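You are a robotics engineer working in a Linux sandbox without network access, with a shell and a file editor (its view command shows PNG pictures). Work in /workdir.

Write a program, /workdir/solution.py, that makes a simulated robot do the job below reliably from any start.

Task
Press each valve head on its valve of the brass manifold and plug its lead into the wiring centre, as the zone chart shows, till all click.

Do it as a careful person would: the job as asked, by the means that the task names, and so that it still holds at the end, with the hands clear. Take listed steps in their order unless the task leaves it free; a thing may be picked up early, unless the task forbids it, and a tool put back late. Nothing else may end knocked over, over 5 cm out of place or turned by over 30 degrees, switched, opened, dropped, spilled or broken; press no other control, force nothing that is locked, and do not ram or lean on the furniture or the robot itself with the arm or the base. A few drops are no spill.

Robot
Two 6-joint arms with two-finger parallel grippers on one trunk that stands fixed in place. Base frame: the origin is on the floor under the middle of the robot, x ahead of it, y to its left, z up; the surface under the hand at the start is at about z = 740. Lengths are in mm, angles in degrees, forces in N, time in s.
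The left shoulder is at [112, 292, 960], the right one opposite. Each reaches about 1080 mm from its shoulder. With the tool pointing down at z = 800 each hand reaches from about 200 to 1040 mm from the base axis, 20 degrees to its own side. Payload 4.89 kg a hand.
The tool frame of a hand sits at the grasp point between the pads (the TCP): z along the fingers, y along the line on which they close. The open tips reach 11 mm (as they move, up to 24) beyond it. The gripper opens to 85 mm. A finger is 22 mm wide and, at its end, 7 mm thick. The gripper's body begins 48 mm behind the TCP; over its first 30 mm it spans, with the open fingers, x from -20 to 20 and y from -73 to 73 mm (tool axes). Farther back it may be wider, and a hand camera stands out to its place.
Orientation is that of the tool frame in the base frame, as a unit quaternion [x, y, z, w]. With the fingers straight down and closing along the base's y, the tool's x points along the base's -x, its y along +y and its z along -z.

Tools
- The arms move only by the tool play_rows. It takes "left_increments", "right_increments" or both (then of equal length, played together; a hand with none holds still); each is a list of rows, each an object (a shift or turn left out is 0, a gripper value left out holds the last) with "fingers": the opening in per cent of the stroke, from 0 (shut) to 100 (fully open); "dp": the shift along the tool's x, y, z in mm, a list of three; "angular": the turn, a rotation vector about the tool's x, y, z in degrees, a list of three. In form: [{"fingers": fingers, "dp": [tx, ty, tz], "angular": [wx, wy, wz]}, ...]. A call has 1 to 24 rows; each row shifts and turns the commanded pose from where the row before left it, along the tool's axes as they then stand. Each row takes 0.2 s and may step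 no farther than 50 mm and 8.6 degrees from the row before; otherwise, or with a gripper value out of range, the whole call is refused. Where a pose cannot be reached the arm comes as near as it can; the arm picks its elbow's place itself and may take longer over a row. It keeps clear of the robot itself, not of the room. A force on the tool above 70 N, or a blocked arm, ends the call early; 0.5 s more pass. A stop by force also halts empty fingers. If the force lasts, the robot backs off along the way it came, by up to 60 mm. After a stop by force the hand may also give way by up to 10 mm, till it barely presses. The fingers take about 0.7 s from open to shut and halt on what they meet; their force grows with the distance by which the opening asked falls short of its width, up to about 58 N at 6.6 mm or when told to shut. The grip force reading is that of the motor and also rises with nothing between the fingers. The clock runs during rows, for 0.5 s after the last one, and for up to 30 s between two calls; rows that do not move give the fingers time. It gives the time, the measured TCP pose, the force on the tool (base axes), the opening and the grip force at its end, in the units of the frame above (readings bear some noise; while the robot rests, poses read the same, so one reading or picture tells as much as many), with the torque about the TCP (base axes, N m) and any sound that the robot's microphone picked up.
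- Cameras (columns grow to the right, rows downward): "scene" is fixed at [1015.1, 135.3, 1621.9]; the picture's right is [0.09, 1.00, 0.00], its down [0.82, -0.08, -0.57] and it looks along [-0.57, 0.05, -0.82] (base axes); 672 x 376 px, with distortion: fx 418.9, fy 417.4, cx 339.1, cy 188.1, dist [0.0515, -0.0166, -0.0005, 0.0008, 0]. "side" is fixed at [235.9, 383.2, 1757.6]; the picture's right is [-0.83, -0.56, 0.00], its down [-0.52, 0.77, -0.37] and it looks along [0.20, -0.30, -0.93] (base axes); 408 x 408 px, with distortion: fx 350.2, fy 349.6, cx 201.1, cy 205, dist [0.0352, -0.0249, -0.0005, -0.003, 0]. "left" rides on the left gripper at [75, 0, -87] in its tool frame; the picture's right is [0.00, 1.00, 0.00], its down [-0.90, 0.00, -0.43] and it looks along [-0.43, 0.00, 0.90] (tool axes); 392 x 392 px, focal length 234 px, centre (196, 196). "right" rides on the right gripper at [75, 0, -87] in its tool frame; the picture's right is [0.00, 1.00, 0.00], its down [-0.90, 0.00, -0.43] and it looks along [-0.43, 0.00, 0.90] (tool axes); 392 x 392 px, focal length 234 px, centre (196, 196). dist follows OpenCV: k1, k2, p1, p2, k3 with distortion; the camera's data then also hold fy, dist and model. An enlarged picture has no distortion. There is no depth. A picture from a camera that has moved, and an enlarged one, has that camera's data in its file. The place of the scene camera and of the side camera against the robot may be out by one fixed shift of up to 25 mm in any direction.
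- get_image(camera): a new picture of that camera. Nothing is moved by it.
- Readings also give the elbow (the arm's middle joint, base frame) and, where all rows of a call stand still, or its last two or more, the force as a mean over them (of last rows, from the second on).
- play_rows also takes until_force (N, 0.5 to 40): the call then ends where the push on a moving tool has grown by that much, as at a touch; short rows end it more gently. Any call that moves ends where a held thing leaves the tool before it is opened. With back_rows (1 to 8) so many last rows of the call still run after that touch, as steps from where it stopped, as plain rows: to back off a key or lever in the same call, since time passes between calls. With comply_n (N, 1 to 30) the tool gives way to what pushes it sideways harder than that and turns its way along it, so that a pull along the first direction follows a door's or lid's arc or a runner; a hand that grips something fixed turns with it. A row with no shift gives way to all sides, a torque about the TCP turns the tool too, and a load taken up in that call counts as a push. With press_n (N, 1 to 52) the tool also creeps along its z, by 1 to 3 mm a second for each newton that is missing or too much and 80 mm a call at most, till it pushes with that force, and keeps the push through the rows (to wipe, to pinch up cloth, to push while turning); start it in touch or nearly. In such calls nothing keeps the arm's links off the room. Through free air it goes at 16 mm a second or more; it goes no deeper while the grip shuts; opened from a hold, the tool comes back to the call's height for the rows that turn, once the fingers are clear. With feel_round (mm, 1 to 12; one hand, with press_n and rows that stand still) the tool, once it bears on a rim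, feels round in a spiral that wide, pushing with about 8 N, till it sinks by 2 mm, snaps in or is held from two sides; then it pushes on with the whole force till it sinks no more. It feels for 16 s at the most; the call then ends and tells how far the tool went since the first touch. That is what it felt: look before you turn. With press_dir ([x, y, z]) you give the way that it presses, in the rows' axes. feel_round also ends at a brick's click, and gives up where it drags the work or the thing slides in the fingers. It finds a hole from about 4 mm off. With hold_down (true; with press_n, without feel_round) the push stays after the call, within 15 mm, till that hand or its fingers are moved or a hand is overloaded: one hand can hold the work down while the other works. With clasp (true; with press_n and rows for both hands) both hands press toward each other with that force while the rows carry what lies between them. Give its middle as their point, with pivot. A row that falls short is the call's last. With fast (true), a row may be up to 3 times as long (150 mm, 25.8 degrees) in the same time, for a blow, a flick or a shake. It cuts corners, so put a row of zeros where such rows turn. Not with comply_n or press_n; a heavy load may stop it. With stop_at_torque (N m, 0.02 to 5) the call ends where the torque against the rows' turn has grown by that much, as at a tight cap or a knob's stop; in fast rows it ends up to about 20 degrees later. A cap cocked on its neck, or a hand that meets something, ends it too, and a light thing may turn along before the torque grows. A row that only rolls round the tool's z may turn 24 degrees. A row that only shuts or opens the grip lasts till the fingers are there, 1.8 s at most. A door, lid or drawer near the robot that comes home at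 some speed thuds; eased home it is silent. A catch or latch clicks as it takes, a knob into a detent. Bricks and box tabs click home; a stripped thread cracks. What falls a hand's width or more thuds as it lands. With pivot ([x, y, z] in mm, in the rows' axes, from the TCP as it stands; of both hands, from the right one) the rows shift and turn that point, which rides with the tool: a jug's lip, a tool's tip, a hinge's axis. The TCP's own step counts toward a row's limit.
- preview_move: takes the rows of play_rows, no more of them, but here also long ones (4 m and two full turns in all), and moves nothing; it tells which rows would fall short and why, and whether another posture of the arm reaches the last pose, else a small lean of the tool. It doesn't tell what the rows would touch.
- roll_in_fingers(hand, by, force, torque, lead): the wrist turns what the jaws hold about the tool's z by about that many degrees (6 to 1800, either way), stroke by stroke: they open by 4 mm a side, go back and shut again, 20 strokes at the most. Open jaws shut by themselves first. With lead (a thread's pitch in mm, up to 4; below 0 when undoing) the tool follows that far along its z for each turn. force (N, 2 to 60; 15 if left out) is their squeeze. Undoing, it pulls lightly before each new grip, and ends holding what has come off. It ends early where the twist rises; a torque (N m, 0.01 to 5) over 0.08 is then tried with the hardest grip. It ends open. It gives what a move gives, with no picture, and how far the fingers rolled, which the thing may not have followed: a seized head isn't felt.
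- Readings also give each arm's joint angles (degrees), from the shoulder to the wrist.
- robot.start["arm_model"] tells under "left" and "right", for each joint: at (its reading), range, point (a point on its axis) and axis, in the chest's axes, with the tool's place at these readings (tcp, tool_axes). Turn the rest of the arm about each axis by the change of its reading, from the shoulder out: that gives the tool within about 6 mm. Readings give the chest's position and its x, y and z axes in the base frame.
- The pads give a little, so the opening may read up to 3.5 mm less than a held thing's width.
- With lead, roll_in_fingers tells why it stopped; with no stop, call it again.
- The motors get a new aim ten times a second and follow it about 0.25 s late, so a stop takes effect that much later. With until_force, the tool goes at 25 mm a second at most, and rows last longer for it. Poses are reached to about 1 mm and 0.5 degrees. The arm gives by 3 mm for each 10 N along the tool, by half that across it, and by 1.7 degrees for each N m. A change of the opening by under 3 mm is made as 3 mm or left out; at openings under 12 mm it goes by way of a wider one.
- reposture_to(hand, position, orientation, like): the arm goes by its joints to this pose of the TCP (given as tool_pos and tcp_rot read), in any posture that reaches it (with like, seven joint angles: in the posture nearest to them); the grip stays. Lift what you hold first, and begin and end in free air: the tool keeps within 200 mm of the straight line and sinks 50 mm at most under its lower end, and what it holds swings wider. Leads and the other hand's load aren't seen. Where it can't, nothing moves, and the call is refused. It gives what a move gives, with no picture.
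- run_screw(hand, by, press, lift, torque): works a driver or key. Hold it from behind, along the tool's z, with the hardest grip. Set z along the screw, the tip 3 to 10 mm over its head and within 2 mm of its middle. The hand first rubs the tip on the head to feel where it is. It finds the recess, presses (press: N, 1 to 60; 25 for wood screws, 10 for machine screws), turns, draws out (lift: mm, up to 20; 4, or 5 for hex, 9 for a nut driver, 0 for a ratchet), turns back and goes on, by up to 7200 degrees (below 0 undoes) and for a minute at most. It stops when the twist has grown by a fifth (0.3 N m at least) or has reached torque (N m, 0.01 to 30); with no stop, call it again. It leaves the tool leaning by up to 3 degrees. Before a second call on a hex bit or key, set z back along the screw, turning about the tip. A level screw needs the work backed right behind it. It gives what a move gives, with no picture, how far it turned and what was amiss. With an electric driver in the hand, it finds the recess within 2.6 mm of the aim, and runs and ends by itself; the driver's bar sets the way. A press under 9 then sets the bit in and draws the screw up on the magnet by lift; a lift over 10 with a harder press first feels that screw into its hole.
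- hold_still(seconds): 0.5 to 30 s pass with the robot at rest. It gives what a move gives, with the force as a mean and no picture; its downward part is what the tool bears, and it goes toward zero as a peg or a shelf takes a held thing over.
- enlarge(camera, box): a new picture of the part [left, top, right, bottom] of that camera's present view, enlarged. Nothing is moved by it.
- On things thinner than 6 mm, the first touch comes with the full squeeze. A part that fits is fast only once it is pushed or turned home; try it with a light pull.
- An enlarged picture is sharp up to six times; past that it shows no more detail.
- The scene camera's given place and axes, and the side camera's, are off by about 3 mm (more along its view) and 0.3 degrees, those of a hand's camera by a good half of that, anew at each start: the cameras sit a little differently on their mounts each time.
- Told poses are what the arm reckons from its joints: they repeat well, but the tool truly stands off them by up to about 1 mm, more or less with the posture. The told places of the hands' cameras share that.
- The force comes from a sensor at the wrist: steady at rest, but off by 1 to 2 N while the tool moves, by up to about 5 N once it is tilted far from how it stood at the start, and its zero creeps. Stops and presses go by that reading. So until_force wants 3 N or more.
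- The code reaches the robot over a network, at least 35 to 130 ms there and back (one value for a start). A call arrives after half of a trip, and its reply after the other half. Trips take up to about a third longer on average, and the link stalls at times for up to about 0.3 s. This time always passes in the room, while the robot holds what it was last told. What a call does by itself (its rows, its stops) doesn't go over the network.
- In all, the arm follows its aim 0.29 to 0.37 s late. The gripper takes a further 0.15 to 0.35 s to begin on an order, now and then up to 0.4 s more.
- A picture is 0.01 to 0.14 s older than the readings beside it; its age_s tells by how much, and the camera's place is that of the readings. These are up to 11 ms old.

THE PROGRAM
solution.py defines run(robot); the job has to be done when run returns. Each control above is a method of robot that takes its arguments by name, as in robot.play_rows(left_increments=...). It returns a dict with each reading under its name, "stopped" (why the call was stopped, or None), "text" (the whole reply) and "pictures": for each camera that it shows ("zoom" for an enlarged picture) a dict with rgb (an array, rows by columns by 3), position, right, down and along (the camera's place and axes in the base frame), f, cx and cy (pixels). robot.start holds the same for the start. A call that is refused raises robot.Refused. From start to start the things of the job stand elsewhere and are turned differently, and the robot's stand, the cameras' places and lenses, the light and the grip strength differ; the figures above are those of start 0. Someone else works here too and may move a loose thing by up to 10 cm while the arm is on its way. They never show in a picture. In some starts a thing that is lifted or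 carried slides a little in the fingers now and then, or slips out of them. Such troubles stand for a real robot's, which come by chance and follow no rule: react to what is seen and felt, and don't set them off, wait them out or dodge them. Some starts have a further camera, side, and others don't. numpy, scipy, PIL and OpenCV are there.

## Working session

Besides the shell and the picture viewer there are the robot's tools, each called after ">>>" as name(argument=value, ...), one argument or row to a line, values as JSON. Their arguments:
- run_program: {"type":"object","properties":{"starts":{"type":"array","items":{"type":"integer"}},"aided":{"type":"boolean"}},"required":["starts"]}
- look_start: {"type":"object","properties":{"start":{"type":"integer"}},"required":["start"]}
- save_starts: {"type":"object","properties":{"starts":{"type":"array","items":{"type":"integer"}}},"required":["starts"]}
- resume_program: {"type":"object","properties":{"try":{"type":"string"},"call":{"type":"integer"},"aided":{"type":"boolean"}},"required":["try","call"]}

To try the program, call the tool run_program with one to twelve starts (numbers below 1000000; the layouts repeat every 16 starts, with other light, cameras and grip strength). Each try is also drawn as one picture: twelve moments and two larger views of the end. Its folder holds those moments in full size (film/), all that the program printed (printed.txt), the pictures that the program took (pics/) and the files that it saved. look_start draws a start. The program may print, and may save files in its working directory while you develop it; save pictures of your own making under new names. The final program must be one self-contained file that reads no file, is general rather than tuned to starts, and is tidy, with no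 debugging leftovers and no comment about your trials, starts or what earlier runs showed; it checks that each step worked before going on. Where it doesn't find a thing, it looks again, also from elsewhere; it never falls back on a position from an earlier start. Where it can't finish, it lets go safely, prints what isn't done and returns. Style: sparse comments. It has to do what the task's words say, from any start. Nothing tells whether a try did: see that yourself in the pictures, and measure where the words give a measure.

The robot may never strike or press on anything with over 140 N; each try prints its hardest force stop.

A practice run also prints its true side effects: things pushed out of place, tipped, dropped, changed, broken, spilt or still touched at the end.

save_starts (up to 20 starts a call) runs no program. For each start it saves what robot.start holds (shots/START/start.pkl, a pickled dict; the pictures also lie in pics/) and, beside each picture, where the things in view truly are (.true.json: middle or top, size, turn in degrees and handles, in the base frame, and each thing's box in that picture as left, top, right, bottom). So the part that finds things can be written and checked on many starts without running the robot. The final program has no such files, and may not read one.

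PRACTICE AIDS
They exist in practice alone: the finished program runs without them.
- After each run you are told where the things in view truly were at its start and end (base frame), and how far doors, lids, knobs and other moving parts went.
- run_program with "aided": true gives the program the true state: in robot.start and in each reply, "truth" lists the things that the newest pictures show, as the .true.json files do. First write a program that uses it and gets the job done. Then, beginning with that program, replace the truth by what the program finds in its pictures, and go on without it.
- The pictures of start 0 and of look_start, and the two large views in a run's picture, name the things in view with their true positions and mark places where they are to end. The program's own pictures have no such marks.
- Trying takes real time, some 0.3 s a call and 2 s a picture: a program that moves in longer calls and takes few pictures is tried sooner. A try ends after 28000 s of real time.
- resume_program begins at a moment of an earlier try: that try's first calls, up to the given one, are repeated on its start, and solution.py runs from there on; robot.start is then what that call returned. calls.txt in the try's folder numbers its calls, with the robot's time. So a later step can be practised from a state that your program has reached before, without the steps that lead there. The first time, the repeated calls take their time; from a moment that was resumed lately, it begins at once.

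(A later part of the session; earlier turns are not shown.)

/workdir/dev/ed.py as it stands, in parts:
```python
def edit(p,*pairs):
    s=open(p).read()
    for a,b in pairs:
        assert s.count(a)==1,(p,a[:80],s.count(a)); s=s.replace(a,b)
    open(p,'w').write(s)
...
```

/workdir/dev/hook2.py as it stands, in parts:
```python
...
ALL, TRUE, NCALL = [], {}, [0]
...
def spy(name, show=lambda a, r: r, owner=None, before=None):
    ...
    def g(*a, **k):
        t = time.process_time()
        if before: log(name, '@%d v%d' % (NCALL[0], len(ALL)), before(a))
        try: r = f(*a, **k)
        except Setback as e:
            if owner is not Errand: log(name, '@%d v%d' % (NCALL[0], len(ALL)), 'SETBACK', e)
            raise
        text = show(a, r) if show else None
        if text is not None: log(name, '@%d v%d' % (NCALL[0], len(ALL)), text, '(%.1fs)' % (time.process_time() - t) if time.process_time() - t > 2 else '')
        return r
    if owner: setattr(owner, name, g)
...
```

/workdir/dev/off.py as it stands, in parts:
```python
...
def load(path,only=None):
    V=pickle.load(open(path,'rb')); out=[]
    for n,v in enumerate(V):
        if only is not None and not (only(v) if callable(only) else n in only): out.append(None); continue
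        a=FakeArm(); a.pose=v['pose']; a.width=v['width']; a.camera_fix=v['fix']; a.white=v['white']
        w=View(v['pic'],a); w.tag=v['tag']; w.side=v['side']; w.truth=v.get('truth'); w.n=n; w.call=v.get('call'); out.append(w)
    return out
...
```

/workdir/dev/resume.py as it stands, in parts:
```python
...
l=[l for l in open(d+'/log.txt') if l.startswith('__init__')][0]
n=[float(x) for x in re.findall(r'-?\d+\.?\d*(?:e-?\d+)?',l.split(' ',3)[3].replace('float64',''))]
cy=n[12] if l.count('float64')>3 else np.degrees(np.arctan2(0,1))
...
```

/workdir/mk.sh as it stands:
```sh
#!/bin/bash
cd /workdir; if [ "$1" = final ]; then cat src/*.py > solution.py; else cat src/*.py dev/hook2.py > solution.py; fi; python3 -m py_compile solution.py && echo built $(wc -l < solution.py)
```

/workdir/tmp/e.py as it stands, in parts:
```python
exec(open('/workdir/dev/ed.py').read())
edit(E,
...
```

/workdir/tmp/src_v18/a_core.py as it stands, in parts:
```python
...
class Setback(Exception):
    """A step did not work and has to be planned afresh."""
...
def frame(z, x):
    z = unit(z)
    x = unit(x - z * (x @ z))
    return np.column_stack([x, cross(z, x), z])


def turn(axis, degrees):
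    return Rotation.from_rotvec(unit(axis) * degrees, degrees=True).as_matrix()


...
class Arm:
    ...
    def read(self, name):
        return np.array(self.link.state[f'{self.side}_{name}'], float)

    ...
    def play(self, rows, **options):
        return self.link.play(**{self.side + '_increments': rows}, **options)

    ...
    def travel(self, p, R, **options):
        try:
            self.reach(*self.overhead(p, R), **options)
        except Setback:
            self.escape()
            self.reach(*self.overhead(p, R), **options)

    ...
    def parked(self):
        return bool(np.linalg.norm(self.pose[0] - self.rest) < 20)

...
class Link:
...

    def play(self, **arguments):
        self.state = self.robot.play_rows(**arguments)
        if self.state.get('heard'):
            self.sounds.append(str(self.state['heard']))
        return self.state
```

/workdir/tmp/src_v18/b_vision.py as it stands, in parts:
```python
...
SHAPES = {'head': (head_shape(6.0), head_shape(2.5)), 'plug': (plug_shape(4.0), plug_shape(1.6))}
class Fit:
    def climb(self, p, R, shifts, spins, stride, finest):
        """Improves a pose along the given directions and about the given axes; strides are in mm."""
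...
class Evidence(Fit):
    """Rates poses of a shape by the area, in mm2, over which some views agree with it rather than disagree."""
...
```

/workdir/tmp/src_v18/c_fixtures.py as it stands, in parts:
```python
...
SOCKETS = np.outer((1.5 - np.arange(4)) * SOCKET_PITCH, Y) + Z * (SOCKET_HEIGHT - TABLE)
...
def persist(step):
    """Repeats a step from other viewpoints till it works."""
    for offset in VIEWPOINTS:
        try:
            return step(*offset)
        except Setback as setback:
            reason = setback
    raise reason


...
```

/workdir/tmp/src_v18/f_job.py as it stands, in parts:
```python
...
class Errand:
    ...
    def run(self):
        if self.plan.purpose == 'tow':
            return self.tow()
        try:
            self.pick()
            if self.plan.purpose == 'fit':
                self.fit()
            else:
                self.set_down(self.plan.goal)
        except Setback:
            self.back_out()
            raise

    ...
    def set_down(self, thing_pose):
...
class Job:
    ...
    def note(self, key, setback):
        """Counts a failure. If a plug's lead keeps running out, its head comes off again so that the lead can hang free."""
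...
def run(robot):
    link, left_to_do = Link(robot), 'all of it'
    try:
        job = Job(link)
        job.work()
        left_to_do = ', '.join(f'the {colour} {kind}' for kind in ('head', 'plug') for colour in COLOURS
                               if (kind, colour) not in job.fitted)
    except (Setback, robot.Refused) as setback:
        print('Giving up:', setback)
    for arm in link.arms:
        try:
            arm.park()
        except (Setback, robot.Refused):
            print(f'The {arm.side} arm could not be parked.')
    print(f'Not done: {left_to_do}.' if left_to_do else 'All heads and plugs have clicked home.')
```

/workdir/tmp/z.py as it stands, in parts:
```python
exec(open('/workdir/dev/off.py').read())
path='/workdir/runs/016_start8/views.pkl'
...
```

View /workdir/tmp/a.png

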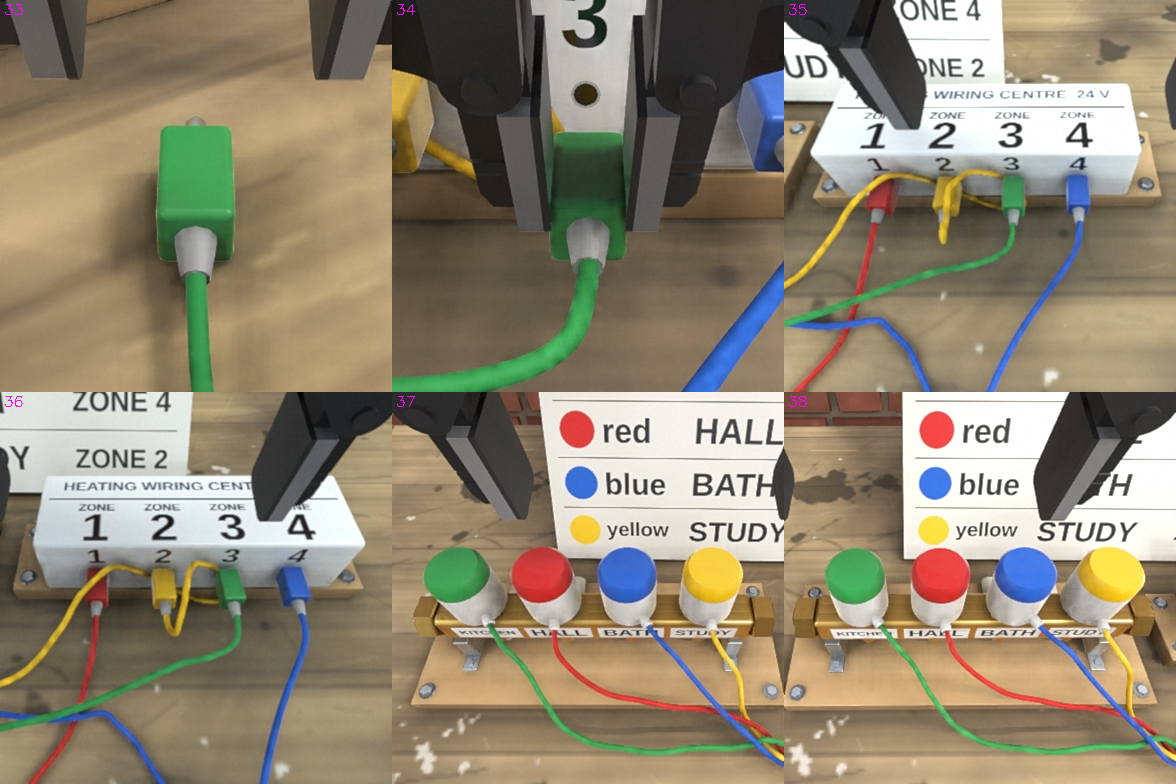

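```bash
cd /workdir && cat dev/off.py; cat tmp/d.py; head -1 runs/018_start33/log.txt; ls runs/018_start33
```

```text
import pickle,glob,sys,time
for f in sorted(glob.glob('/workdir/src/[a-y]_*.py')): exec(compile(open(f).read(),f,'exec'))
np.set_printoptions(precision=1,suppress=True,linewidth=200)
class FakeArm:
    def __init__(s): s.camera_fix=np.zeros(6); s.white=np.ones(3)
def mk(v,arms):
    a=arms[v['side']]; a.pose=v['pose']; a.width=v['width']; w=View(v['pic'],a); w.tag=v['tag']; w.side=v['side']; return w
def dataset(s,cal=True):
    V,T,_=pickle.load(open(f'/workdir/runs/007_start{s}/views.pkl','rb'))
    arms={k:FakeArm() for k in('left','right')}
    for k,g in(('left',1),('right',-1)):
        arms[k].white=white_point([mk(v,arms) for v in V if v['side']==k and v['tag'] in('over','cal')])
        if cal: arms[k].camera_fix=calibrate([mk(v,arms) for v in V if v['side']==k and v['tag']=='cal'],np.array([450,g*130,740.]))
    return [mk(v,arms) for v in V],T,arms
def paint(v):
    s=v.shades; out=np.zeros(v.rgb.shape,'f4')
    for k,c in dict(green=(0,1,0),red=(0,0,1),blue=(1,.3,0),yellow=(0,1,1),white=(.7,.7,.7)).items(): out+=s[k][...,None]*np.array(c,'f4')
    out=out*(.4+.6*v.clear[...,None]); out[...,0]+=.25*(1-v.clear)
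    return (np.clip(out,0,1)*255).astype('u1')[::-1,::-1].copy()
def raw(v): return (v.rgb[::-1,::-1,::-1]*255).astype('u1').copy()
def load(path,only=None):
    V=pickle.load(open(path,'rb')); out=[]
    for n,v in enumerate(V):
        if only is not None and not (only(v) if callable(only) else n in only): out.append(None); continue
        a=FakeArm(); a.pose=v['pose']; a.width=v['width']; a.camera_fix=v['fix']; a.white=v['white']
        w=View(v['pic'],a); w.tag=v['tag']; w.side=v['side']; w.truth=v.get('truth'); w.n=n; w.call=v.get('call'); out.append(w)
    return out
MAN={0:(625,250),1:(725,150),2:(675,200),3:(675,150),4:(625,100),5:(625,150),6:(625,100),7:(625,100),8:(625,200),9:(625,200),10:(525,150),11:(625,50),12:(625,100)}
def tname(kind,colour): return f'{colour} valve head' if kind=='head' else f'{colour} zone plug'
def draw(v,things):
    im=(v.rgb[:,:,::-1]*255).astype('u1').copy(); k=2; im=cv2.resize(im,None,fx=k,fy=k,interpolation=cv2.INTER_CUBIC)
    for t in things:
        if t is None: continue
        P=lambda x:np.round((v.project(x)+.5)*k-.5).astype('i4')
        cv2.polylines(im,[cv2.convexHull(P(t.hull()))],True,(255,0,255),1)
        cv2.line(im,tuple(P(t.p).tolist()),tuple(P(t.p+t.axis*35).tolist()),(255,255,0),1)
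        if t.kind=='head':
            b=t.p+t.axis*STUB_LEVEL; cv2.line(im,tuple(P(b+t.R[:,0]*21).tolist()),tuple(P(b+t.R[:,0]*42).tolist()),(0,0,0),2)
    return im[::-1,::-1]
import pickle,glob,sys,numpy as np,re
for d in sorted(glob.glob('/workdir/runs/016_*')):
    V=pickle.load(open(d+'/views.pkl','rb')); T={}
    for v in V: T.update(v['truth'])
    hx=T['red valve head']['centre'][0]
    log=open(d+'/log.txt').read()
    pr=[l for l in log.split('\n') if l.startswith('press')]
    print(d[-8:],hx,[T[c+' zone plug']['centre'][0]-hx for c in('red','yellow','blue','green')],[T[c+' valve head']['centre'][2] for c in('red','yellow','blue','green')],[re.search(r'off \[\s*(\S+).*F \[\s*(\S+)',l).groups() for l in pr[4:]])
find_fixtures @21 v6 SETBACK the chart is not to be seen
calls.txt
film
film.png
log.txt
pics
printed.txt
solution.py
trace.txt
views.pkl
```

```bash
cd /workdir && cat > tmp/insp.py <<'E'
exec(open('/workdir/dev/off.py').read())
import re
for d in sorted(glob.glob('/workdir/runs/018_*')+glob.glob('/workdir/runs/020_*')+glob.glob('/workdir/runs/016_*')):
    V=load(d+'/views.pkl',lambda v:'inspect' in v['tag'])
    V=[v for v in V if v is not None and v.side=='right'][-2:]
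    if len(V)<2: continue
    log=open(d+'/log.txt').read()
    l=[l for l in log.split('\n') if l.startswith('__init__')][0]
    nums=[float(x) for x in re.findall(r'-?\d+\.?\d*',l.split('v',1)[1].split(' ',1)[1].replace('array','').replace('float64',''))]
    box=np.array(nums[3:6]); R=turn(Z,nums[11]); out=[]
    T={}
    for v in pickle.load(open(d+'/views.pkl','rb')): T.update(v['truth'])
    for c,k in zip(('red','yellow','green','blue'),range(4)):
        p=box+R@SOCKETS[k]-R[:,0]*14; Rp=frame(R[:,0],Z)
        ev=Evidence(V,SHAPES['plug'][1],c,p,[])
        seen=ev.climb(p,Rp,[R[:,0]],[],2,.1)[0]
        out.append('%5.1f(%.0f)'%((seen-p)[0],T[c+' zone plug']['centre'][0]-T['red valve head']['centre'][0]))
    pr=[l for l in log.split('\n') if l.startswith('press')]
    print(d[-11:],*out,[re.search(r'F \[\s*(\S+)',l).group(1) for l in log.split('\n') if 'heard' in l and 'snap' in l and 'F [' in l][:0],[l.split('[')[1].split()[0] for l in log.split('\n') if 'heard' in l and 'snap' in l][-4:])
E
python3 tmp/insp.py
```

```text
/016_start0  -0.4(-40)  -0.6(-40)   0.5(-40)   1.0(-39) [] ['-16.8', '-16.6', '-15.4', '-20.1']
016_start12  -0.1(-40)   0.1(-39)   0.7(-39)   0.5(-40) [] ['-12.5', '-18.6', '-9.', '1.2']
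016_start13  -0.2(-40)  -0.7(-41)   0.9(-39)   1.0(-39) [] ['-15.', '-10.9', '-18.4', '-21.']
016_start14  -1.0(-41)   0.2(-40)   0.5(-39)   0.6(-40) [] ['-13.1', '-12.', '-14.9', '-18.1']
/016_start2  -1.2(-41)  -0.1(-39)   0.2(-40)   1.1(-39) [] ['-15.8', '-18.6', '-19.6', '-13.6']
/016_start3   0.6(-39)  -0.5(-41)   0.5(-39)   0.7(-39) [] ['-14.3', '-15.4', '-16.2', '-13.2']
/016_start4   0.4(-40)  -0.2(-40)   1.0(-39)   1.5(-39) [] ['-8.5', '-17.4', '-14.6', '-16.6']
/016_start5   0.5(-39)  -0.4(-40)   0.2(-40)   1.2(-39) [] ['-14.8', '-17.3', '-22.3', '-11.9']
/016_start6  -0.4(-39)   0.0(-39)  -0.2(-40)   1.1(-40) [] ['-13.4', '-18.9', '-10.3', '-11.']
/016_start7   0.1(-40)   0.2(-39)   0.7(-39)   0.9(-39) [] ['-15.4', '-21.5', '-13.7', '-14.8']
/016_start8   0.5(-39)  -0.2(-40)  26.7(-143)   0.9(-39) [] ['-4.9', '-15.7', '-9.7', '-19.5']
/016_start9   0.5(-40)   0.4(-39)  -0.1(-41)   1.2(-39) [] ['-10.7', '-17.3', '-18.5', '-12.7']
018_start32   0.5(-39)   0.7(-39)   1.0(-40)   1.2(-39) [] ['-15.5', '-19.', '-12.2', '-16.4']
018_start33  -0.2(-39)  -1.0(-40)   0.9(-40)   1.0(-39) [] ['-20.8', '-10.9', '-10.8', '-14.']
018_start34   0.0(-39)   0.1(-40)   0.1(-39)   0.9(-39) [] ['-21.3', '-17.4', '-4.7', '-19.4']
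018_start35   0.4(-39)   0.1(-39)   0.6(-39)   0.9(-40) [] ['-17.3', '-11.6', '-17.8', '-12.1']
018_start37   0.0(-39)   0.1(-39)   0.0(-39)   0.6(-39) [] ['-17.', '-16.7', '-19.5', '-12.7']
018_start41   1.0(-39)   1.1(-39)   0.9(-39)   0.7(-40) [] ['-15.3', '-12.6', '-5.1', '-15.1']
018_start42   0.2(-39)  -0.6(-41)  -0.6(-42) 140.1(-345) [] ['-6.1', '-19.9', '-25.3', '-50.7']
018_start43   0.1(-39)  -0.2(-39)   0.7(-39)   1.0(-39) [] ['-17.6', '-13.4', '-12.1', '-15.7']
018_start44   0.5(-39)   0.4(-39)   1.0(-39)   1.1(-40) [] ['-13.9', '-14.8', '-19.5', '-12.8']
018_start46   0.2(-39)   0.5(-40)   0.5(-39)   1.2(-39) [] ['-18.4', '-15.3', '-15.6', '-18.1']
018_start47   0.1(-39)   0.0(-39)   0.0(-40)   1.1(-39) [] ['-12.3', '-17.4', '-14.6', '-13.6']
/018_start8   0.0(-39)  -0.7(-40)   0.2(-40)   1.1(-39) [] ['-19.7', '-16.8', '-5.4', '-19.8']
020_start42   0.4(-39)  -0.1(-41)  -0.8(-42)   1.4(-39) [] ['-8.9', '-48.5']
```

```bash
cd /workdir && cat dev/ed.py && cat > tmp/e1.py <<'E'
exec(open('/workdir/dev/ed.py').read())
edit(A,("""    def play(self, **arguments):
        self.state = self.robot.play_rows(**arguments)
""","""    def play(self, **arguments):
        try:
            self.state = self.robot.play_rows(**arguments)
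        except self.robot.Refused as refusal:
            raise Setback(f'a move was refused ({refusal})') from refusal
"""))
edit(F,("""                self.set_down(self.plan.goal)
        except Setback:
""","""                self.set_down(self.plan.goal)
        except Exception:
"""),
("""            except Setback:
                key = None
""","""            except Exception as setback:
                print('Looking again:', setback)
                key = None
"""),
("""            except Setback as setback:
                self.note(key, setback)
""","""            except Exception as setback:
                self.note(key, setback)
"""),
("""    except (Setback, robot.Refused) as setback:
        print('Giving up:', setback)
""","""    except Exception as setback:
        print('Giving up:', setback)
"""),
("""        except (Setback, robot.Refused):
            print(f'The {arm.side} arm could not be parked.')
""","""        except Setback:
            print(f'The {arm.side} arm could not be parked.')
"""))
edit(H,("""    except Setback as e:
        log('SETBACK @%d v%d' % (NCALL[0], len(ALL)), e); raise
""","""    except Setback as e:
        log('SETBACK @%d v%d' % (NCALL[0], len(ALL)), e); raise
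    except Exception:
        log('SETBACK EXC', traceback.format_exc()); raise
"""),
("""            if owner is not Errand: log(name, '@%d v%d' % (NCALL[0], len(ALL)), 'SETBACK', e)
            raise
""","""            if owner is not Errand: log(name, '@%d v%d' % (NCALL[0], len(ALL)), 'SETBACK', e)
            raise
        except Exception:
            log(name, 'SETBACK EXC', traceback.format_exc()); raise
"""))
E
python3 tmp/e1.py && ./mk.sh
```

```text
def edit(p,*pairs):
    s=open(p).read()
    for a,b in pairs:
        assert s.count(a)==1,(p,a[:80],s.count(a)); s=s.replace(a,b)
    open(p,'w').write(s)
def between(p,a,b):
    s=open(p).read(); i=s.index(a); return s[i:s.index(b,i)] if b else s[i:]
A,B,C,D,E,F=('/workdir/src/'+n+'.py' for n in('a_core','b_vision','c_fixtures','d_things','e_plan','f_job')); H='/workdir/dev/hook2.py'
built 1981
```

>>> run_program(
  starts=[48,49,50,51,52,53,54,55,56,57,58,63],
)

```text
start 48: the program ran to its end; ended at 1772 s after 1008 calls; force stops 2, the hardest at 70 N; side effects: none; picture: runs/021_start48/film.png
truly, at the start (base frame, mm): green valve lead middle [416.0, 373.0, 745.0]; green valve head middle [392.0, 198.0, 761.0], turned 1.0 degrees; green zone plug middle [349.0, 294.0, 748.0], turned 159.0 degrees; red valve lead middle [454.0, -135.0, 744.0]; red valve head middle [532.0, -9.0, 761.0], turned 158.0 degrees; red zone plug middle [487.0, 7.0, 748.0], turned -2.0 degrees; blue valve lead middle [298.0, -46.0, 727.0]; blue valve head middle [409.0, 109.0, 762.0], turned -21.0 degrees; blue zone plug middle [374.0, 18.0, 748.0], turned -28.0 degrees; yellow valve lead middle [434.0, 231.0, 745.0]; yellow valve head middle [315.0, 101.0, 762.0], turned 114.0 degrees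; yellow zone plug middle [517.0, 166.0, 748.0], turned 175.0 degrees
truly, at the end (base frame, mm): green valve lead middle [560.0, 112.0, 805.0]; green valve head middle [625.0, 343.0, 856.0], turned -59.0 degrees; green zone plug middle [586.0, -125.0, 784.0], turned 90.0 degrees; red valve lead middle [481.0, 112.0, 766.0]; red valve head middle [625.0, 281.0, 856.0], turned -74.0 degrees; red zone plug middle [585.0, -25.0, 784.0], turned -90.0 degrees; blue valve lead middle [499.0, -7.0, 770.0]; blue valve head middle [625.0, 219.0, 856.0], turned -62.0 degrees; blue zone plug middle [586.0, -175.0, 784.0], turned -90.0 degrees; yellow valve lead middle [509.0, -2.0, 768.0]; yellow valve head middle [625.0, 157.0, 856.0], turned -91.0 degrees; yellow zone plug middle [586.0, -75.0, 784.0], turned -90.0 degrees
Trying again: the fingers did not close cleanly on the green head
Trying again: the green head has slid too far in the fingers
Trying again: the yellow plug is held back
Trying again: something is in the way of the yellow lead
Trying again: something is in the way of the yellow plug
Trying again: the yellow plug slipped
Trying again: something is in the way of the yellow lead
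All heads and plugs have clicked home.

start 49: the program ran to its end; ended at 1091 s after 639 calls; force stops 0; side effects: none; picture: runs/021_start49/film.png
truly, at the start (base frame, mm): green valve lead middle [612.0, 32.0, 753.0]; green valve head middle [674.0, -91.0, 761.0], turned -166.0 degrees; green zone plug middle [513.0, 106.0, 748.0], turned 180.0 degrees; red valve lead middle [511.0, -119.0, 744.0]; red valve head middle [446.0, 53.0, 761.0], turned 176.0 degrees; red zone plug middle [545.0, -64.0, 748.0], turned -11.0 degrees; blue valve lead middle [477.0, -260.0, 744.0]; blue valve head middle [425.0, -75.0, 761.0], turned -85.0 degrees; blue zone plug middle [499.0, -114.0, 748.0], turned -6.0 degrees; yellow valve lead middle [628.0, 304.0, 743.0]; yellow valve head middle [572.0, 138.0, 766.0], turned 170.0 degrees; yellow zone plug middle [624.0, 138.0, 748.0], turned 170.0 degrees; zone chart middle [926.0, -59.0, 876.0], turned -91.0 degrees
truly, at the end (base frame, mm): green valve lead middle [664.0, -23.0, 824.0]; green valve head middle [725.0, 243.0, 856.0], turned -56.0 degrees; green zone plug middle [685.0, -225.0, 785.0], turned 143.0 degrees; red valve lead middle [625.0, -23.0, 787.0]; red valve head middle [725.0, 181.0, 856.0], turned -77.0 degrees; red zone plug middle [686.0, -125.0, 784.0], turned -90.0 degrees; blue valve lead middle [592.0, -96.0, 781.0]; blue valve head middle [725.0, 119.0, 856.0], turned -61.0 degrees; blue zone plug middle [686.0, -275.0, 784.0], turned -90.0 degrees; yellow valve lead middle [583.0, -42.0, 776.0]; yellow valve head middle [725.0, 57.0, 856.0], turned -87.0 degrees; yellow zone plug middle [686.0, -175.0, 784.0], turned -90.0 degrees
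All heads and plugs have clicked home.

start 50: the program ran to its end; ended at 1227 s after 723 calls; force stops 0; side effects: none; picture: runs/021_start50/film.png
truly, at the start (base frame, mm): green valve lead middle [382.0, 115.0, 752.0]; green valve head middle [464.0, 34.0, 761.0], turned -88.0 degrees; green zone plug middle [458.0, 135.0, 748.0], turned 180.0 degrees; red valve lead middle [533.0, -258.0, 745.0]; red valve head middle [602.0, -151.0, 761.0], turned 12.0 degrees; red zone plug middle [552.0, -76.0, 748.0], turned 8.0 degrees; blue valve lead middle [498.0, -131.0, 746.0]; blue valve head middle [560.0, 8.0, 761.0], turned -40.0 degrees; blue zone plug middle [467.0, -58.0, 748.0], turned -5.0 degrees; yellow valve lead middle [499.0, 212.0, 745.0]; yellow valve head middle [386.0, 49.0, 761.0], turned -15.0 degrees; yellow zone plug middle [583.0, 121.0, 748.0], turned 174.0 degrees; zone chart middle [905.0, 17.0, 876.0], turned -96.0 degrees
truly, at the end (base frame, mm): green valve lead middle [562.0, 46.0, 789.0]; green valve head middle [675.0, 293.0, 856.0], turned -58.0 degrees; green zone plug middle [636.0, -175.0, 784.0], turned 90.0 degrees; red valve lead middle [513.0, 93.0, 770.0]; red valve head middle [675.0, 231.0, 856.0], turned -75.0 degrees; red zone plug middle [636.0, -75.0, 784.0], turned -91.0 degrees; blue valve lead middle [548.0, -11.0, 776.0]; blue valve head middle [675.0, 169.0, 856.0], turned -61.0 degrees; blue zone plug middle [635.0, -225.0, 784.0], turned -91.0 degrees; yellow valve lead middle [520.0, -30.0, 766.0]; yellow valve head middle [675.0, 107.0, 856.0], turned -94.0 degrees; yellow zone plug middle [636.0, -125.0, 784.0], turned 90.0 degrees
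All heads and plugs have clicked home.

start 51: the program ran to its end; ended at 2387 s after 1368 calls; force stops 0; side effects: none; picture: runs/021_start51/film.png
truly, at the start (base frame, mm): green valve lead middle [451.0, 16.0, 760.0]; green valve head middle [494.0, -131.0, 766.0], turned 124.0 degrees; green zone plug middle [458.0, 84.0, 748.0], turned 180.0 degrees; red valve lead middle [569.0, -172.0, 747.0]; red valve head middle [604.0, -62.0, 761.0], turned -169.0 degrees; red zone plug middle [559.0, -79.0, 748.0], turned -8.0 degrees; blue valve lead middle [425.0, -213.0, 744.0]; blue valve head middle [346.0, -60.0, 761.0], turned -29.0 degrees; blue zone plug middle [440.0, -88.0, 748.0], turned -1.0 degrees; yellow valve lead middle [509.0, 227.0, 749.0]; yellow valve head middle [390.0, 66.0, 761.0], turned -166.0 degrees; yellow zone plug middle [566.0, 88.0, 748.0], turned 172.0 degrees
truly, at the end (base frame, mm): green valve lead middle [589.0, 3.0, 799.0]; green valve head middle [675.0, 243.0, 856.0], turned -95.0 degrees; green zone plug middle [636.0, -225.0, 784.0], turned 90.0 degrees; red valve lead middle [555.0, -34.0, 780.0]; red valve head middle [675.0, 181.0, 856.0], turned -74.0 degrees; red zone plug middle [635.0, -125.0, 784.0], turned -90.0 degrees; blue valve lead middle [610.0, -62.0, 796.0]; blue valve head middle [675.0, 119.0, 856.0], turned -62.0 degrees; blue zone plug middle [635.0, -274.0, 784.0], turned -91.0 degrees; yellow valve lead middle [594.0, -12.0, 777.0]; yellow valve head middle [675.0, 57.0, 856.0], turned -86.0 degrees; yellow zone plug middle [618.0, -101.0, 750.0], turned 159.0 degrees
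Trying again: the fingers did not close cleanly on the red head
Trying again: the green head is no longer where it was
Trying again: the green head is held back
Trying again: there is no room to grasp the yellow plug
Trying again: the blue plug is held back
Not done: the yellow plug.

start 52: the program ran to its end; ended at 1532 s after 928 calls; force stops 0; side effects: none; picture: runs/021_start52/film.png
truly, at the start (base frame, mm): green valve lead middle [495.0, 274.0, 743.0]; green valve head middle [380.0, 142.0, 766.0], turned 147.0 degrees; green zone plug middle [428.0, 122.0, 748.0], turned 147.0 degrees; red valve lead middle [449.0, -174.0, 744.0]; red valve head middle [573.0, -92.0, 761.0], turned 92.0 degrees; red zone plug middle [510.0, -134.0, 748.0], turned 0.0 degrees; blue valve lead middle [307.0, -97.0, 727.0]; blue valve head middle [422.0, -74.0, 761.0], turned -103.0 degrees; blue zone plug middle [389.0, -142.0, 748.0], turned -17.0 degrees; yellow valve lead middle [559.0, 130.0, 770.0]; yellow valve head middle [496.0, -21.0, 762.0], turned 4.0 degrees; yellow zone plug middle [505.0, 64.0, 748.0], turned -177.0 degrees; zone chart middle [809.0, -104.0, 876.0], turned -98.0 degrees
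truly, at the end (base frame, mm): green valve lead middle [525.0, -47.0, 794.0]; green valve head middle [625.0, 193.0, 856.0], turned -64.0 degrees; green zone plug middle [586.0, -275.0, 784.0], turned -90.0 degrees; red valve lead middle [488.0, -68.0, 769.0]; red valve head middle [625.0, 131.0, 856.0], turned -72.0 degrees; red zone plug middle [586.0, -175.0, 784.0], turned -90.0 degrees; blue valve lead middle [481.0, -129.0, 778.0]; blue valve head middle [625.0, 69.0, 856.0], turned -57.0 degrees; blue zone plug middle [586.0, -325.0, 784.0], turned -90.0 degrees; yellow valve lead middle [497.0, -90.0, 773.0]; yellow valve head middle [625.0, 7.0, 856.0], turned -87.0 degrees; yellow zone plug middle [585.0, -225.0, 784.0], turned -90.0 degrees
Trying again: the yellow head slipped
Trying again: something is in the way of the red head
Trying again: something is in the way of the red head
Trying again: something is in the way of the red head
Trying again: the red head is held back
All heads and plugs have clicked home.

start 53: the program ran to its end; ended at 1852 s after 1067 calls; force stops 0; side effects: none; picture: runs/021_start53/film.png
truly, at the start (base frame, mm): green valve lead middle [395.0, 187.0, 748.0]; green valve head middle [418.0, 14.0, 761.0], turned -163.0 degrees; green zone plug middle [429.0, 94.0, 748.0], turned -176.0 degrees; red valve lead middle [435.0, -158.0, 745.0]; red valve head middle [503.0, -51.0, 761.0], turned 96.0 degrees; red zone plug middle [523.0, -128.0, 748.0], turned 20.0 degrees; blue valve lead middle [361.0, -231.0, 744.0]; blue valve head middle [328.0, -55.0, 761.0], turned -119.0 degrees; blue zone plug middle [425.0, -72.0, 748.0], turned -19.0 degrees; yellow valve lead middle [441.0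, 221.0, 745.0]; yellow valve head middle [316.0, 67.0, 761.0], turned 75.0 degrees; yellow zone plug middle [519.0, 56.0, 748.0], turned 160.0 degrees; zone chart middle [835.0, -35.0, 876.0], turned -84.0 degrees
truly, at the end (base frame, mm): green valve lead middle [520.0, -15.0, 796.0]; green valve head middle [625.0, 243.0, 856.0], turned -51.0 degrees; green zone plug middle [585.0, -225.0, 785.0], turned 126.0 degrees; red valve lead middle [490.0, 79.0, 768.0]; red valve head middle [625.0, 181.0, 856.0], turned -68.0 degrees; red zone plug middle [586.0, -125.0, 784.0], turned 89.0 degrees; blue valve lead middle [496.0, -59.0, 786.0]; blue valve head middle [625.0, 119.0, 856.0], turned -61.0 degrees; blue zone plug middle [585.0, -274.0, 784.0], turned 88.0 degrees; yellow valve lead middle [483.0, -12.0, 781.0]; yellow valve head middle [625.0, 57.0, 856.0], turned -90.0 degrees; yellow zone plug middle [585.0, -175.0, 783.0], turned 118.0 degrees
Trying again: something is in the way of the yellow plug
Trying again: the blue plug is held back
Trying again: there is no room to grasp the green plug
All heads and plugs have clicked home.

start 54: the program ran to its end; ended at 1256 s after 720 calls; force stops 0; side effects: none; picture: runs/021_start54/film.png
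truly, at the start (base frame, mm): green valve lead middle [394.0, 168.0, 746.0]; green valve head middle [344.0, 11.0, 761.0], turned -13.0 degrees; green zone plug middle [421.0, 63.0, 748.0], turned 173.0 degrees; red valve lead middle [474.0, -195.0, 744.0]; red valve head middle [424.0, -24.0, 761.0], turned -179.0 degrees; red zone plug middle [500.0, -128.0, 748.0], turned -7.0 degrees; blue valve lead middle [381.0, -274.0, 744.0]; blue valve head middle [364.0, -90.0, 761.0], turned -87.0 degrees; blue zone plug middle [418.0, -128.0, 748.0], turned -14.0 degrees; yellow valve lead middle [498.0, 185.0, 745.0]; yellow valve head middle [494.0, 1.0, 762.0], turned 9.0 degrees; yellow zone plug middle [493.0, 90.0, 748.0], turned -177.0 degrees; zone chart middle [866.0, -30.0, 876.0], turned -91.0 degrees
truly, at the end (base frame, mm): green valve lead middle [504.0, -54.0, 781.0]; green valve head middle [625.0, 193.0, 856.0], turned -56.0 degrees; green zone plug middle [586.0, -275.0, 784.0], turned 90.0 degrees; red valve lead middle [516.0, -44.0, 771.0]; red valve head middle [625.0, 131.0, 856.0], turned -77.0 degrees; red zone plug middle [586.0, -175.0, 784.0], turned -90.0 degrees; blue valve lead middle [485.0, -127.0, 771.0]; blue valve head middle [625.0, 69.0, 856.0], turned -61.0 degrees; blue zone plug middle [586.0, -325.0, 784.0], turned -90.0 degrees; yellow valve lead middle [514.0, -81.0, 781.0]; yellow valve head middle [625.0, 7.0, 856.0], turned -92.0 degrees; yellow zone plug middle [586.0, -225.0, 784.0], turned 90.0 degrees
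All heads and plugs have clicked home.

start 55: the program ran to its end; ended at 1161 s after 694 calls; force stops 0; side effects: none; picture: runs/021_start55/film.png
truly, at the start (base frame, mm): green valve lead middle [456.0, 159.0, 746.0]; green valve head middle [314.0, 43.0, 761.0], turned -2.0 degrees; green zone plug middle [406.0, 27.0, 748.0], turned -180.0 degrees; red valve lead middle [500.0, -334.0, 744.0]; red valve head middle [534.0, -145.0, 761.0], turned -108.0 degrees; red zone plug middle [550.0, -206.0, 748.0], turned -7.0 degrees; blue valve lead middle [305.0, -233.0, 722.0]; blue valve head middle [424.0, -104.0, 761.0], turned 153.0 degrees; blue zone plug middle [408.0, -195.0, 748.0], turned -5.0 degrees; yellow valve lead middle [406.0, 180.0, 743.0]; yellow valve head middle [472.0, 18.0, 766.0], turned -149.0 degrees; yellow zone plug middle [512.0, 52.0, 748.0], turned -149.0 degrees; zone chart middle [855.0, -61.0, 876.0], turned -102.0 degrees
truly, at the end (base frame, mm): green valve lead middle [508.0, -41.0, 795.0]; green valve head middle [625.0, 193.0, 856.0], turned -57.0 degrees; green zone plug middle [586.0, -275.0, 784.0], turned -90.0 degrees; red valve lead middle [486.0, -22.0, 779.0]; red valve head middle [625.0, 131.0, 856.0], turned -77.0 degrees; red zone plug middle [586.0, -175.0, 784.0], turned -90.0 degrees; blue valve lead middle [482.0, -134.0, 771.0]; blue valve head middle [625.0, 69.0, 856.0], turned -59.0 degrees; blue zone plug middle [586.0, -325.0, 784.0], turned -90.0 degrees; yellow valve lead middle [485.0, -74.0, 777.0]; yellow valve head middle [625.0, 7.0, 856.0], turned -88.0 degrees; yellow zone plug middle [586.0, -225.0, 784.0], turned -91.0 degrees
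Trying again: the yellow plug is held back
All heads and plugs have clicked home.

start 56: the program ran to its end; ended at 1260 s after 731 calls; force stops 0; side effects: none; picture: runs/021_start56/film.png
truly, at the start (base frame, mm): green valve lead middle [442.0, 55.0, 747.0]; green valve head middle [562.0, -112.0, 761.0], turned -137.0 degrees; green zone plug middle [408.0, 134.0, 748.0], turned 180.0 degrees; red valve lead middle [475.0, -96.0, 744.0]; red valve head middle [564.0, 6.0, 761.0], turned 100.0 degrees; red zone plug middle [510.0, -34.0, 748.0], turned 0.0 degrees; blue valve lead middle [295.0, -54.0, 709.0]; blue valve head middle [390.0, 44.0, 761.0], turned -77.0 degrees; blue zone plug middle [402.0, -126.0, 748.0], turned -25.0 degrees; yellow valve lead middle [483.0, 333.0, 745.0]; yellow valve head middle [320.0, 227.0, 762.0], turned 29.0 degrees; yellow zone plug middle [508.0, 147.0, 748.0], turned 174.0 degrees; zone chart middle [844.0, 117.0, 876.0], turned -79.0 degrees
truly, at the end (base frame, mm): green valve lead middle [539.0, 29.0, 783.0]; green valve head middle [625.0, 293.0, 856.0], turned -56.0 degrees; green zone plug middle [586.0, -175.0, 784.0], turned -90.0 degrees; red valve lead middle [505.0, 24.0, 768.0]; red valve head middle [625.0, 231.0, 856.0], turned -79.0 degrees; red zone plug middle [586.0, -75.0, 784.0], turned -90.0 degrees; blue valve lead middle [490.0, -33.0, 771.0]; blue valve head middle [625.0, 169.0, 856.0], turned -58.0 degrees; blue zone plug middle [586.0, -225.0, 784.0], turned -90.0 degrees; yellow valve lead middle [530.0, 25.0, 776.0]; yellow valve head middle [625.0, 107.0, 856.0], turned -91.0 degrees; yellow zone plug middle [586.0, -125.0, 784.0], turned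 -91.0 degrees
All heads and plugs have clicked home.

start 57: the program ran to its end; ended at 1301 s after 760 calls; force stops 0; side effects: none; picture: runs/021_start57/film.png
truly, at the start (base frame, mm): green valve lead middle [388.0, 351.0, 744.0]; green valve head middle [317.0, 198.0, 761.0], turned -4.0 degrees; green zone plug middle [396.0, 218.0, 748.0], turned 179.0 degrees; red valve lead middle [354.0, -37.0, 742.0]; red valve head middle [395.0, 50.0, 761.0], turned 99.0 degrees; red zone plug middle [510.0, -34.0, 748.0], turned 0.0 degrees; blue valve lead middle [334.0, -122.0, 740.0]; blue valve head middle [456.0, 14.0, 761.0], turned 165.0 degrees; blue zone plug middle [408.0, -34.0, 748.0], turned 0.0 degrees; yellow valve lead middle [491.0, 294.0, 743.0]; yellow valve head middle [447.0, 134.0, 766.0], turned 159.0 degrees; yellow zone plug middle [499.0, 124.0, 748.0], turned 159.0 degrees; zone chart middle [808.0, -36.0, 876.0], turned -94.0 degrees
truly, at the end (base frame, mm): green valve lead middle [510.0, 49.0, 779.0]; green valve head middle [625.0, 293.0, 856.0], turned -55.0 degrees; green zone plug middle [586.0, -175.0, 784.0], turned -90.0 degrees; red valve lead middle [503.0, 22.0, 768.0]; red valve head middle [625.0, 231.0, 856.0], turned -75.0 degrees; red zone plug middle [585.0, -75.0, 783.0], turned -90.0 degrees; blue valve lead middle [539.0, -56.0, 782.0]; blue valve head middle [625.0, 169.0, 856.0], turned -58.0 degrees; blue zone plug middle [586.0, -225.0, 784.0], turned -90.0 degrees; yellow valve lead middle [547.0, -88.0, 780.0]; yellow valve head middle [625.0, 107.0, 856.0], turned -88.0 degrees; yellow zone plug middle [586.0, -125.0, 784.0], turned -90.0 degrees
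Trying again: the yellow plug does not go home
All heads and plugs have clicked home.

start 58: the program ran to its end; ended at 1635 s after 908 calls; force stops 0; side effects: none; picture: runs/021_start58/film.png
truly, at the start (base frame, mm): green valve lead middle [266.0, 173.0, 744.0]; green valve head middle [339.0, 26.0, 761.0], turned 12.0 degrees; green zone plug middle [327.0, 126.0, 748.0], turned 169.0 degrees; red valve lead middle [383.0, -245.0, 744.0]; red valve head middle [472.0, -129.0, 761.0], turned 171.0 degrees; red zone plug middle [410.0, -84.0, 748.0], turned 0.0 degrees; blue valve lead middle [358.0, -125.0, 751.0]; blue valve head middle [237.0, -66.0, 761.0], turned 59.0 degrees; blue zone plug middle [317.0, -111.0, 748.0], turned -2.0 degrees; yellow valve lead middle [331.0, 212.0, 747.0]; yellow valve head middle [248.0, 56.0, 762.0], turned 173.0 degrees; yellow zone plug middle [394.0, 162.0, 748.0], turned -162.0 degrees; zone chart middle [691.0, 0.0, 876.0], turned -91.0 degrees
truly, at the end (base frame, mm): green valve lead middle [407.0, 7.0, 779.0]; green valve head middle [525.0, 243.0, 856.0], turned -58.0 degrees; green zone plug middle [485.0, -225.0, 785.0], turned -90.0 degrees; red valve lead middle [429.0, 19.0, 792.0]; red valve head middle [525.0, 181.0, 856.0], turned -79.0 degrees; red zone plug middle [486.0, -125.0, 784.0], turned -76.0 degrees; blue valve lead middle [440.0, -98.0, 774.0]; blue valve head middle [525.0, 119.0, 856.0], turned -52.0 degrees; blue zone plug middle [485.0, -275.0, 784.0], turned 89.0 degrees; yellow valve lead middle [413.0, -100.0, 782.0]; yellow valve head middle [525.0, 57.0, 856.0], turned -87.0 degrees; yellow zone plug middle [485.0, -175.0, 783.0], turned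 -90.0 degrees
Trying again: the red head slipped
Trying again: the fingers did not close cleanly on the red plug
Trying again: the yellow plug slipped
All heads and plugs have clicked home.

start 63: the program ran to its end; ended at 1158 s after 668 calls; force stops 0; side effects: none; picture: runs/021_start63/film.png
truly, at the start (base frame, mm): green valve lead middle [536.0, 39.0, 756.0]; green valve head middle [395.0, -39.0, 762.0], turned 99.0 degrees; green zone plug middle [492.0, 89.0, 748.0], turned 175.0 degrees; red valve lead middle [434.0, 6.0, 748.0]; red valve head middle [360.0, 62.0, 761.0], turned 95.0 degrees; red zone plug middle [521.0, -113.0, 748.0], turned -13.0 degrees; blue valve lead middle [574.0, -222.0, 750.0]; blue valve head middle [602.0, -66.0, 761.0], turned -10.0 degrees; blue zone plug middle [461.0, -121.0, 748.0], turned -13.0 degrees; yellow valve lead middle [492.0, 177.0, 746.0]; yellow valve head middle [497.0, 21.0, 761.0], turned 0.0 degrees; yellow zone plug middle [551.0, 120.0, 748.0], turned -170.0 degrees; zone chart middle [910.0, 118.0, 876.0], turned -81.0 degrees
truly, at the end (base frame, mm): green valve lead middle [562.0, -6.0, 777.0]; green valve head middle [675.0, 243.0, 856.0], turned -56.0 degrees; green zone plug middle [636.0, -225.0, 784.0], turned -90.0 degrees; red valve lead middle [593.0, 49.0, 772.0]; red valve head middle [675.0, 181.0, 856.0], turned -75.0 degrees; red zone plug middle [636.0, -125.0, 784.0], turned -90.0 degrees; blue valve lead middle [598.0, -132.0, 786.0]; blue valve head middle [675.0, 119.0, 856.0], turned -46.0 degrees; blue zone plug middle [636.0, -275.0, 784.0], turned -90.0 degrees; yellow valve lead middle [580.0, 11.0, 775.0]; yellow valve head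 middle [675.0, 57.0, 856.0], turned -96.0 degrees; yellow zone plug middle [636.0, -175.0, 784.0], turned -91.0 degrees
All heads and plugs have clicked home.
```

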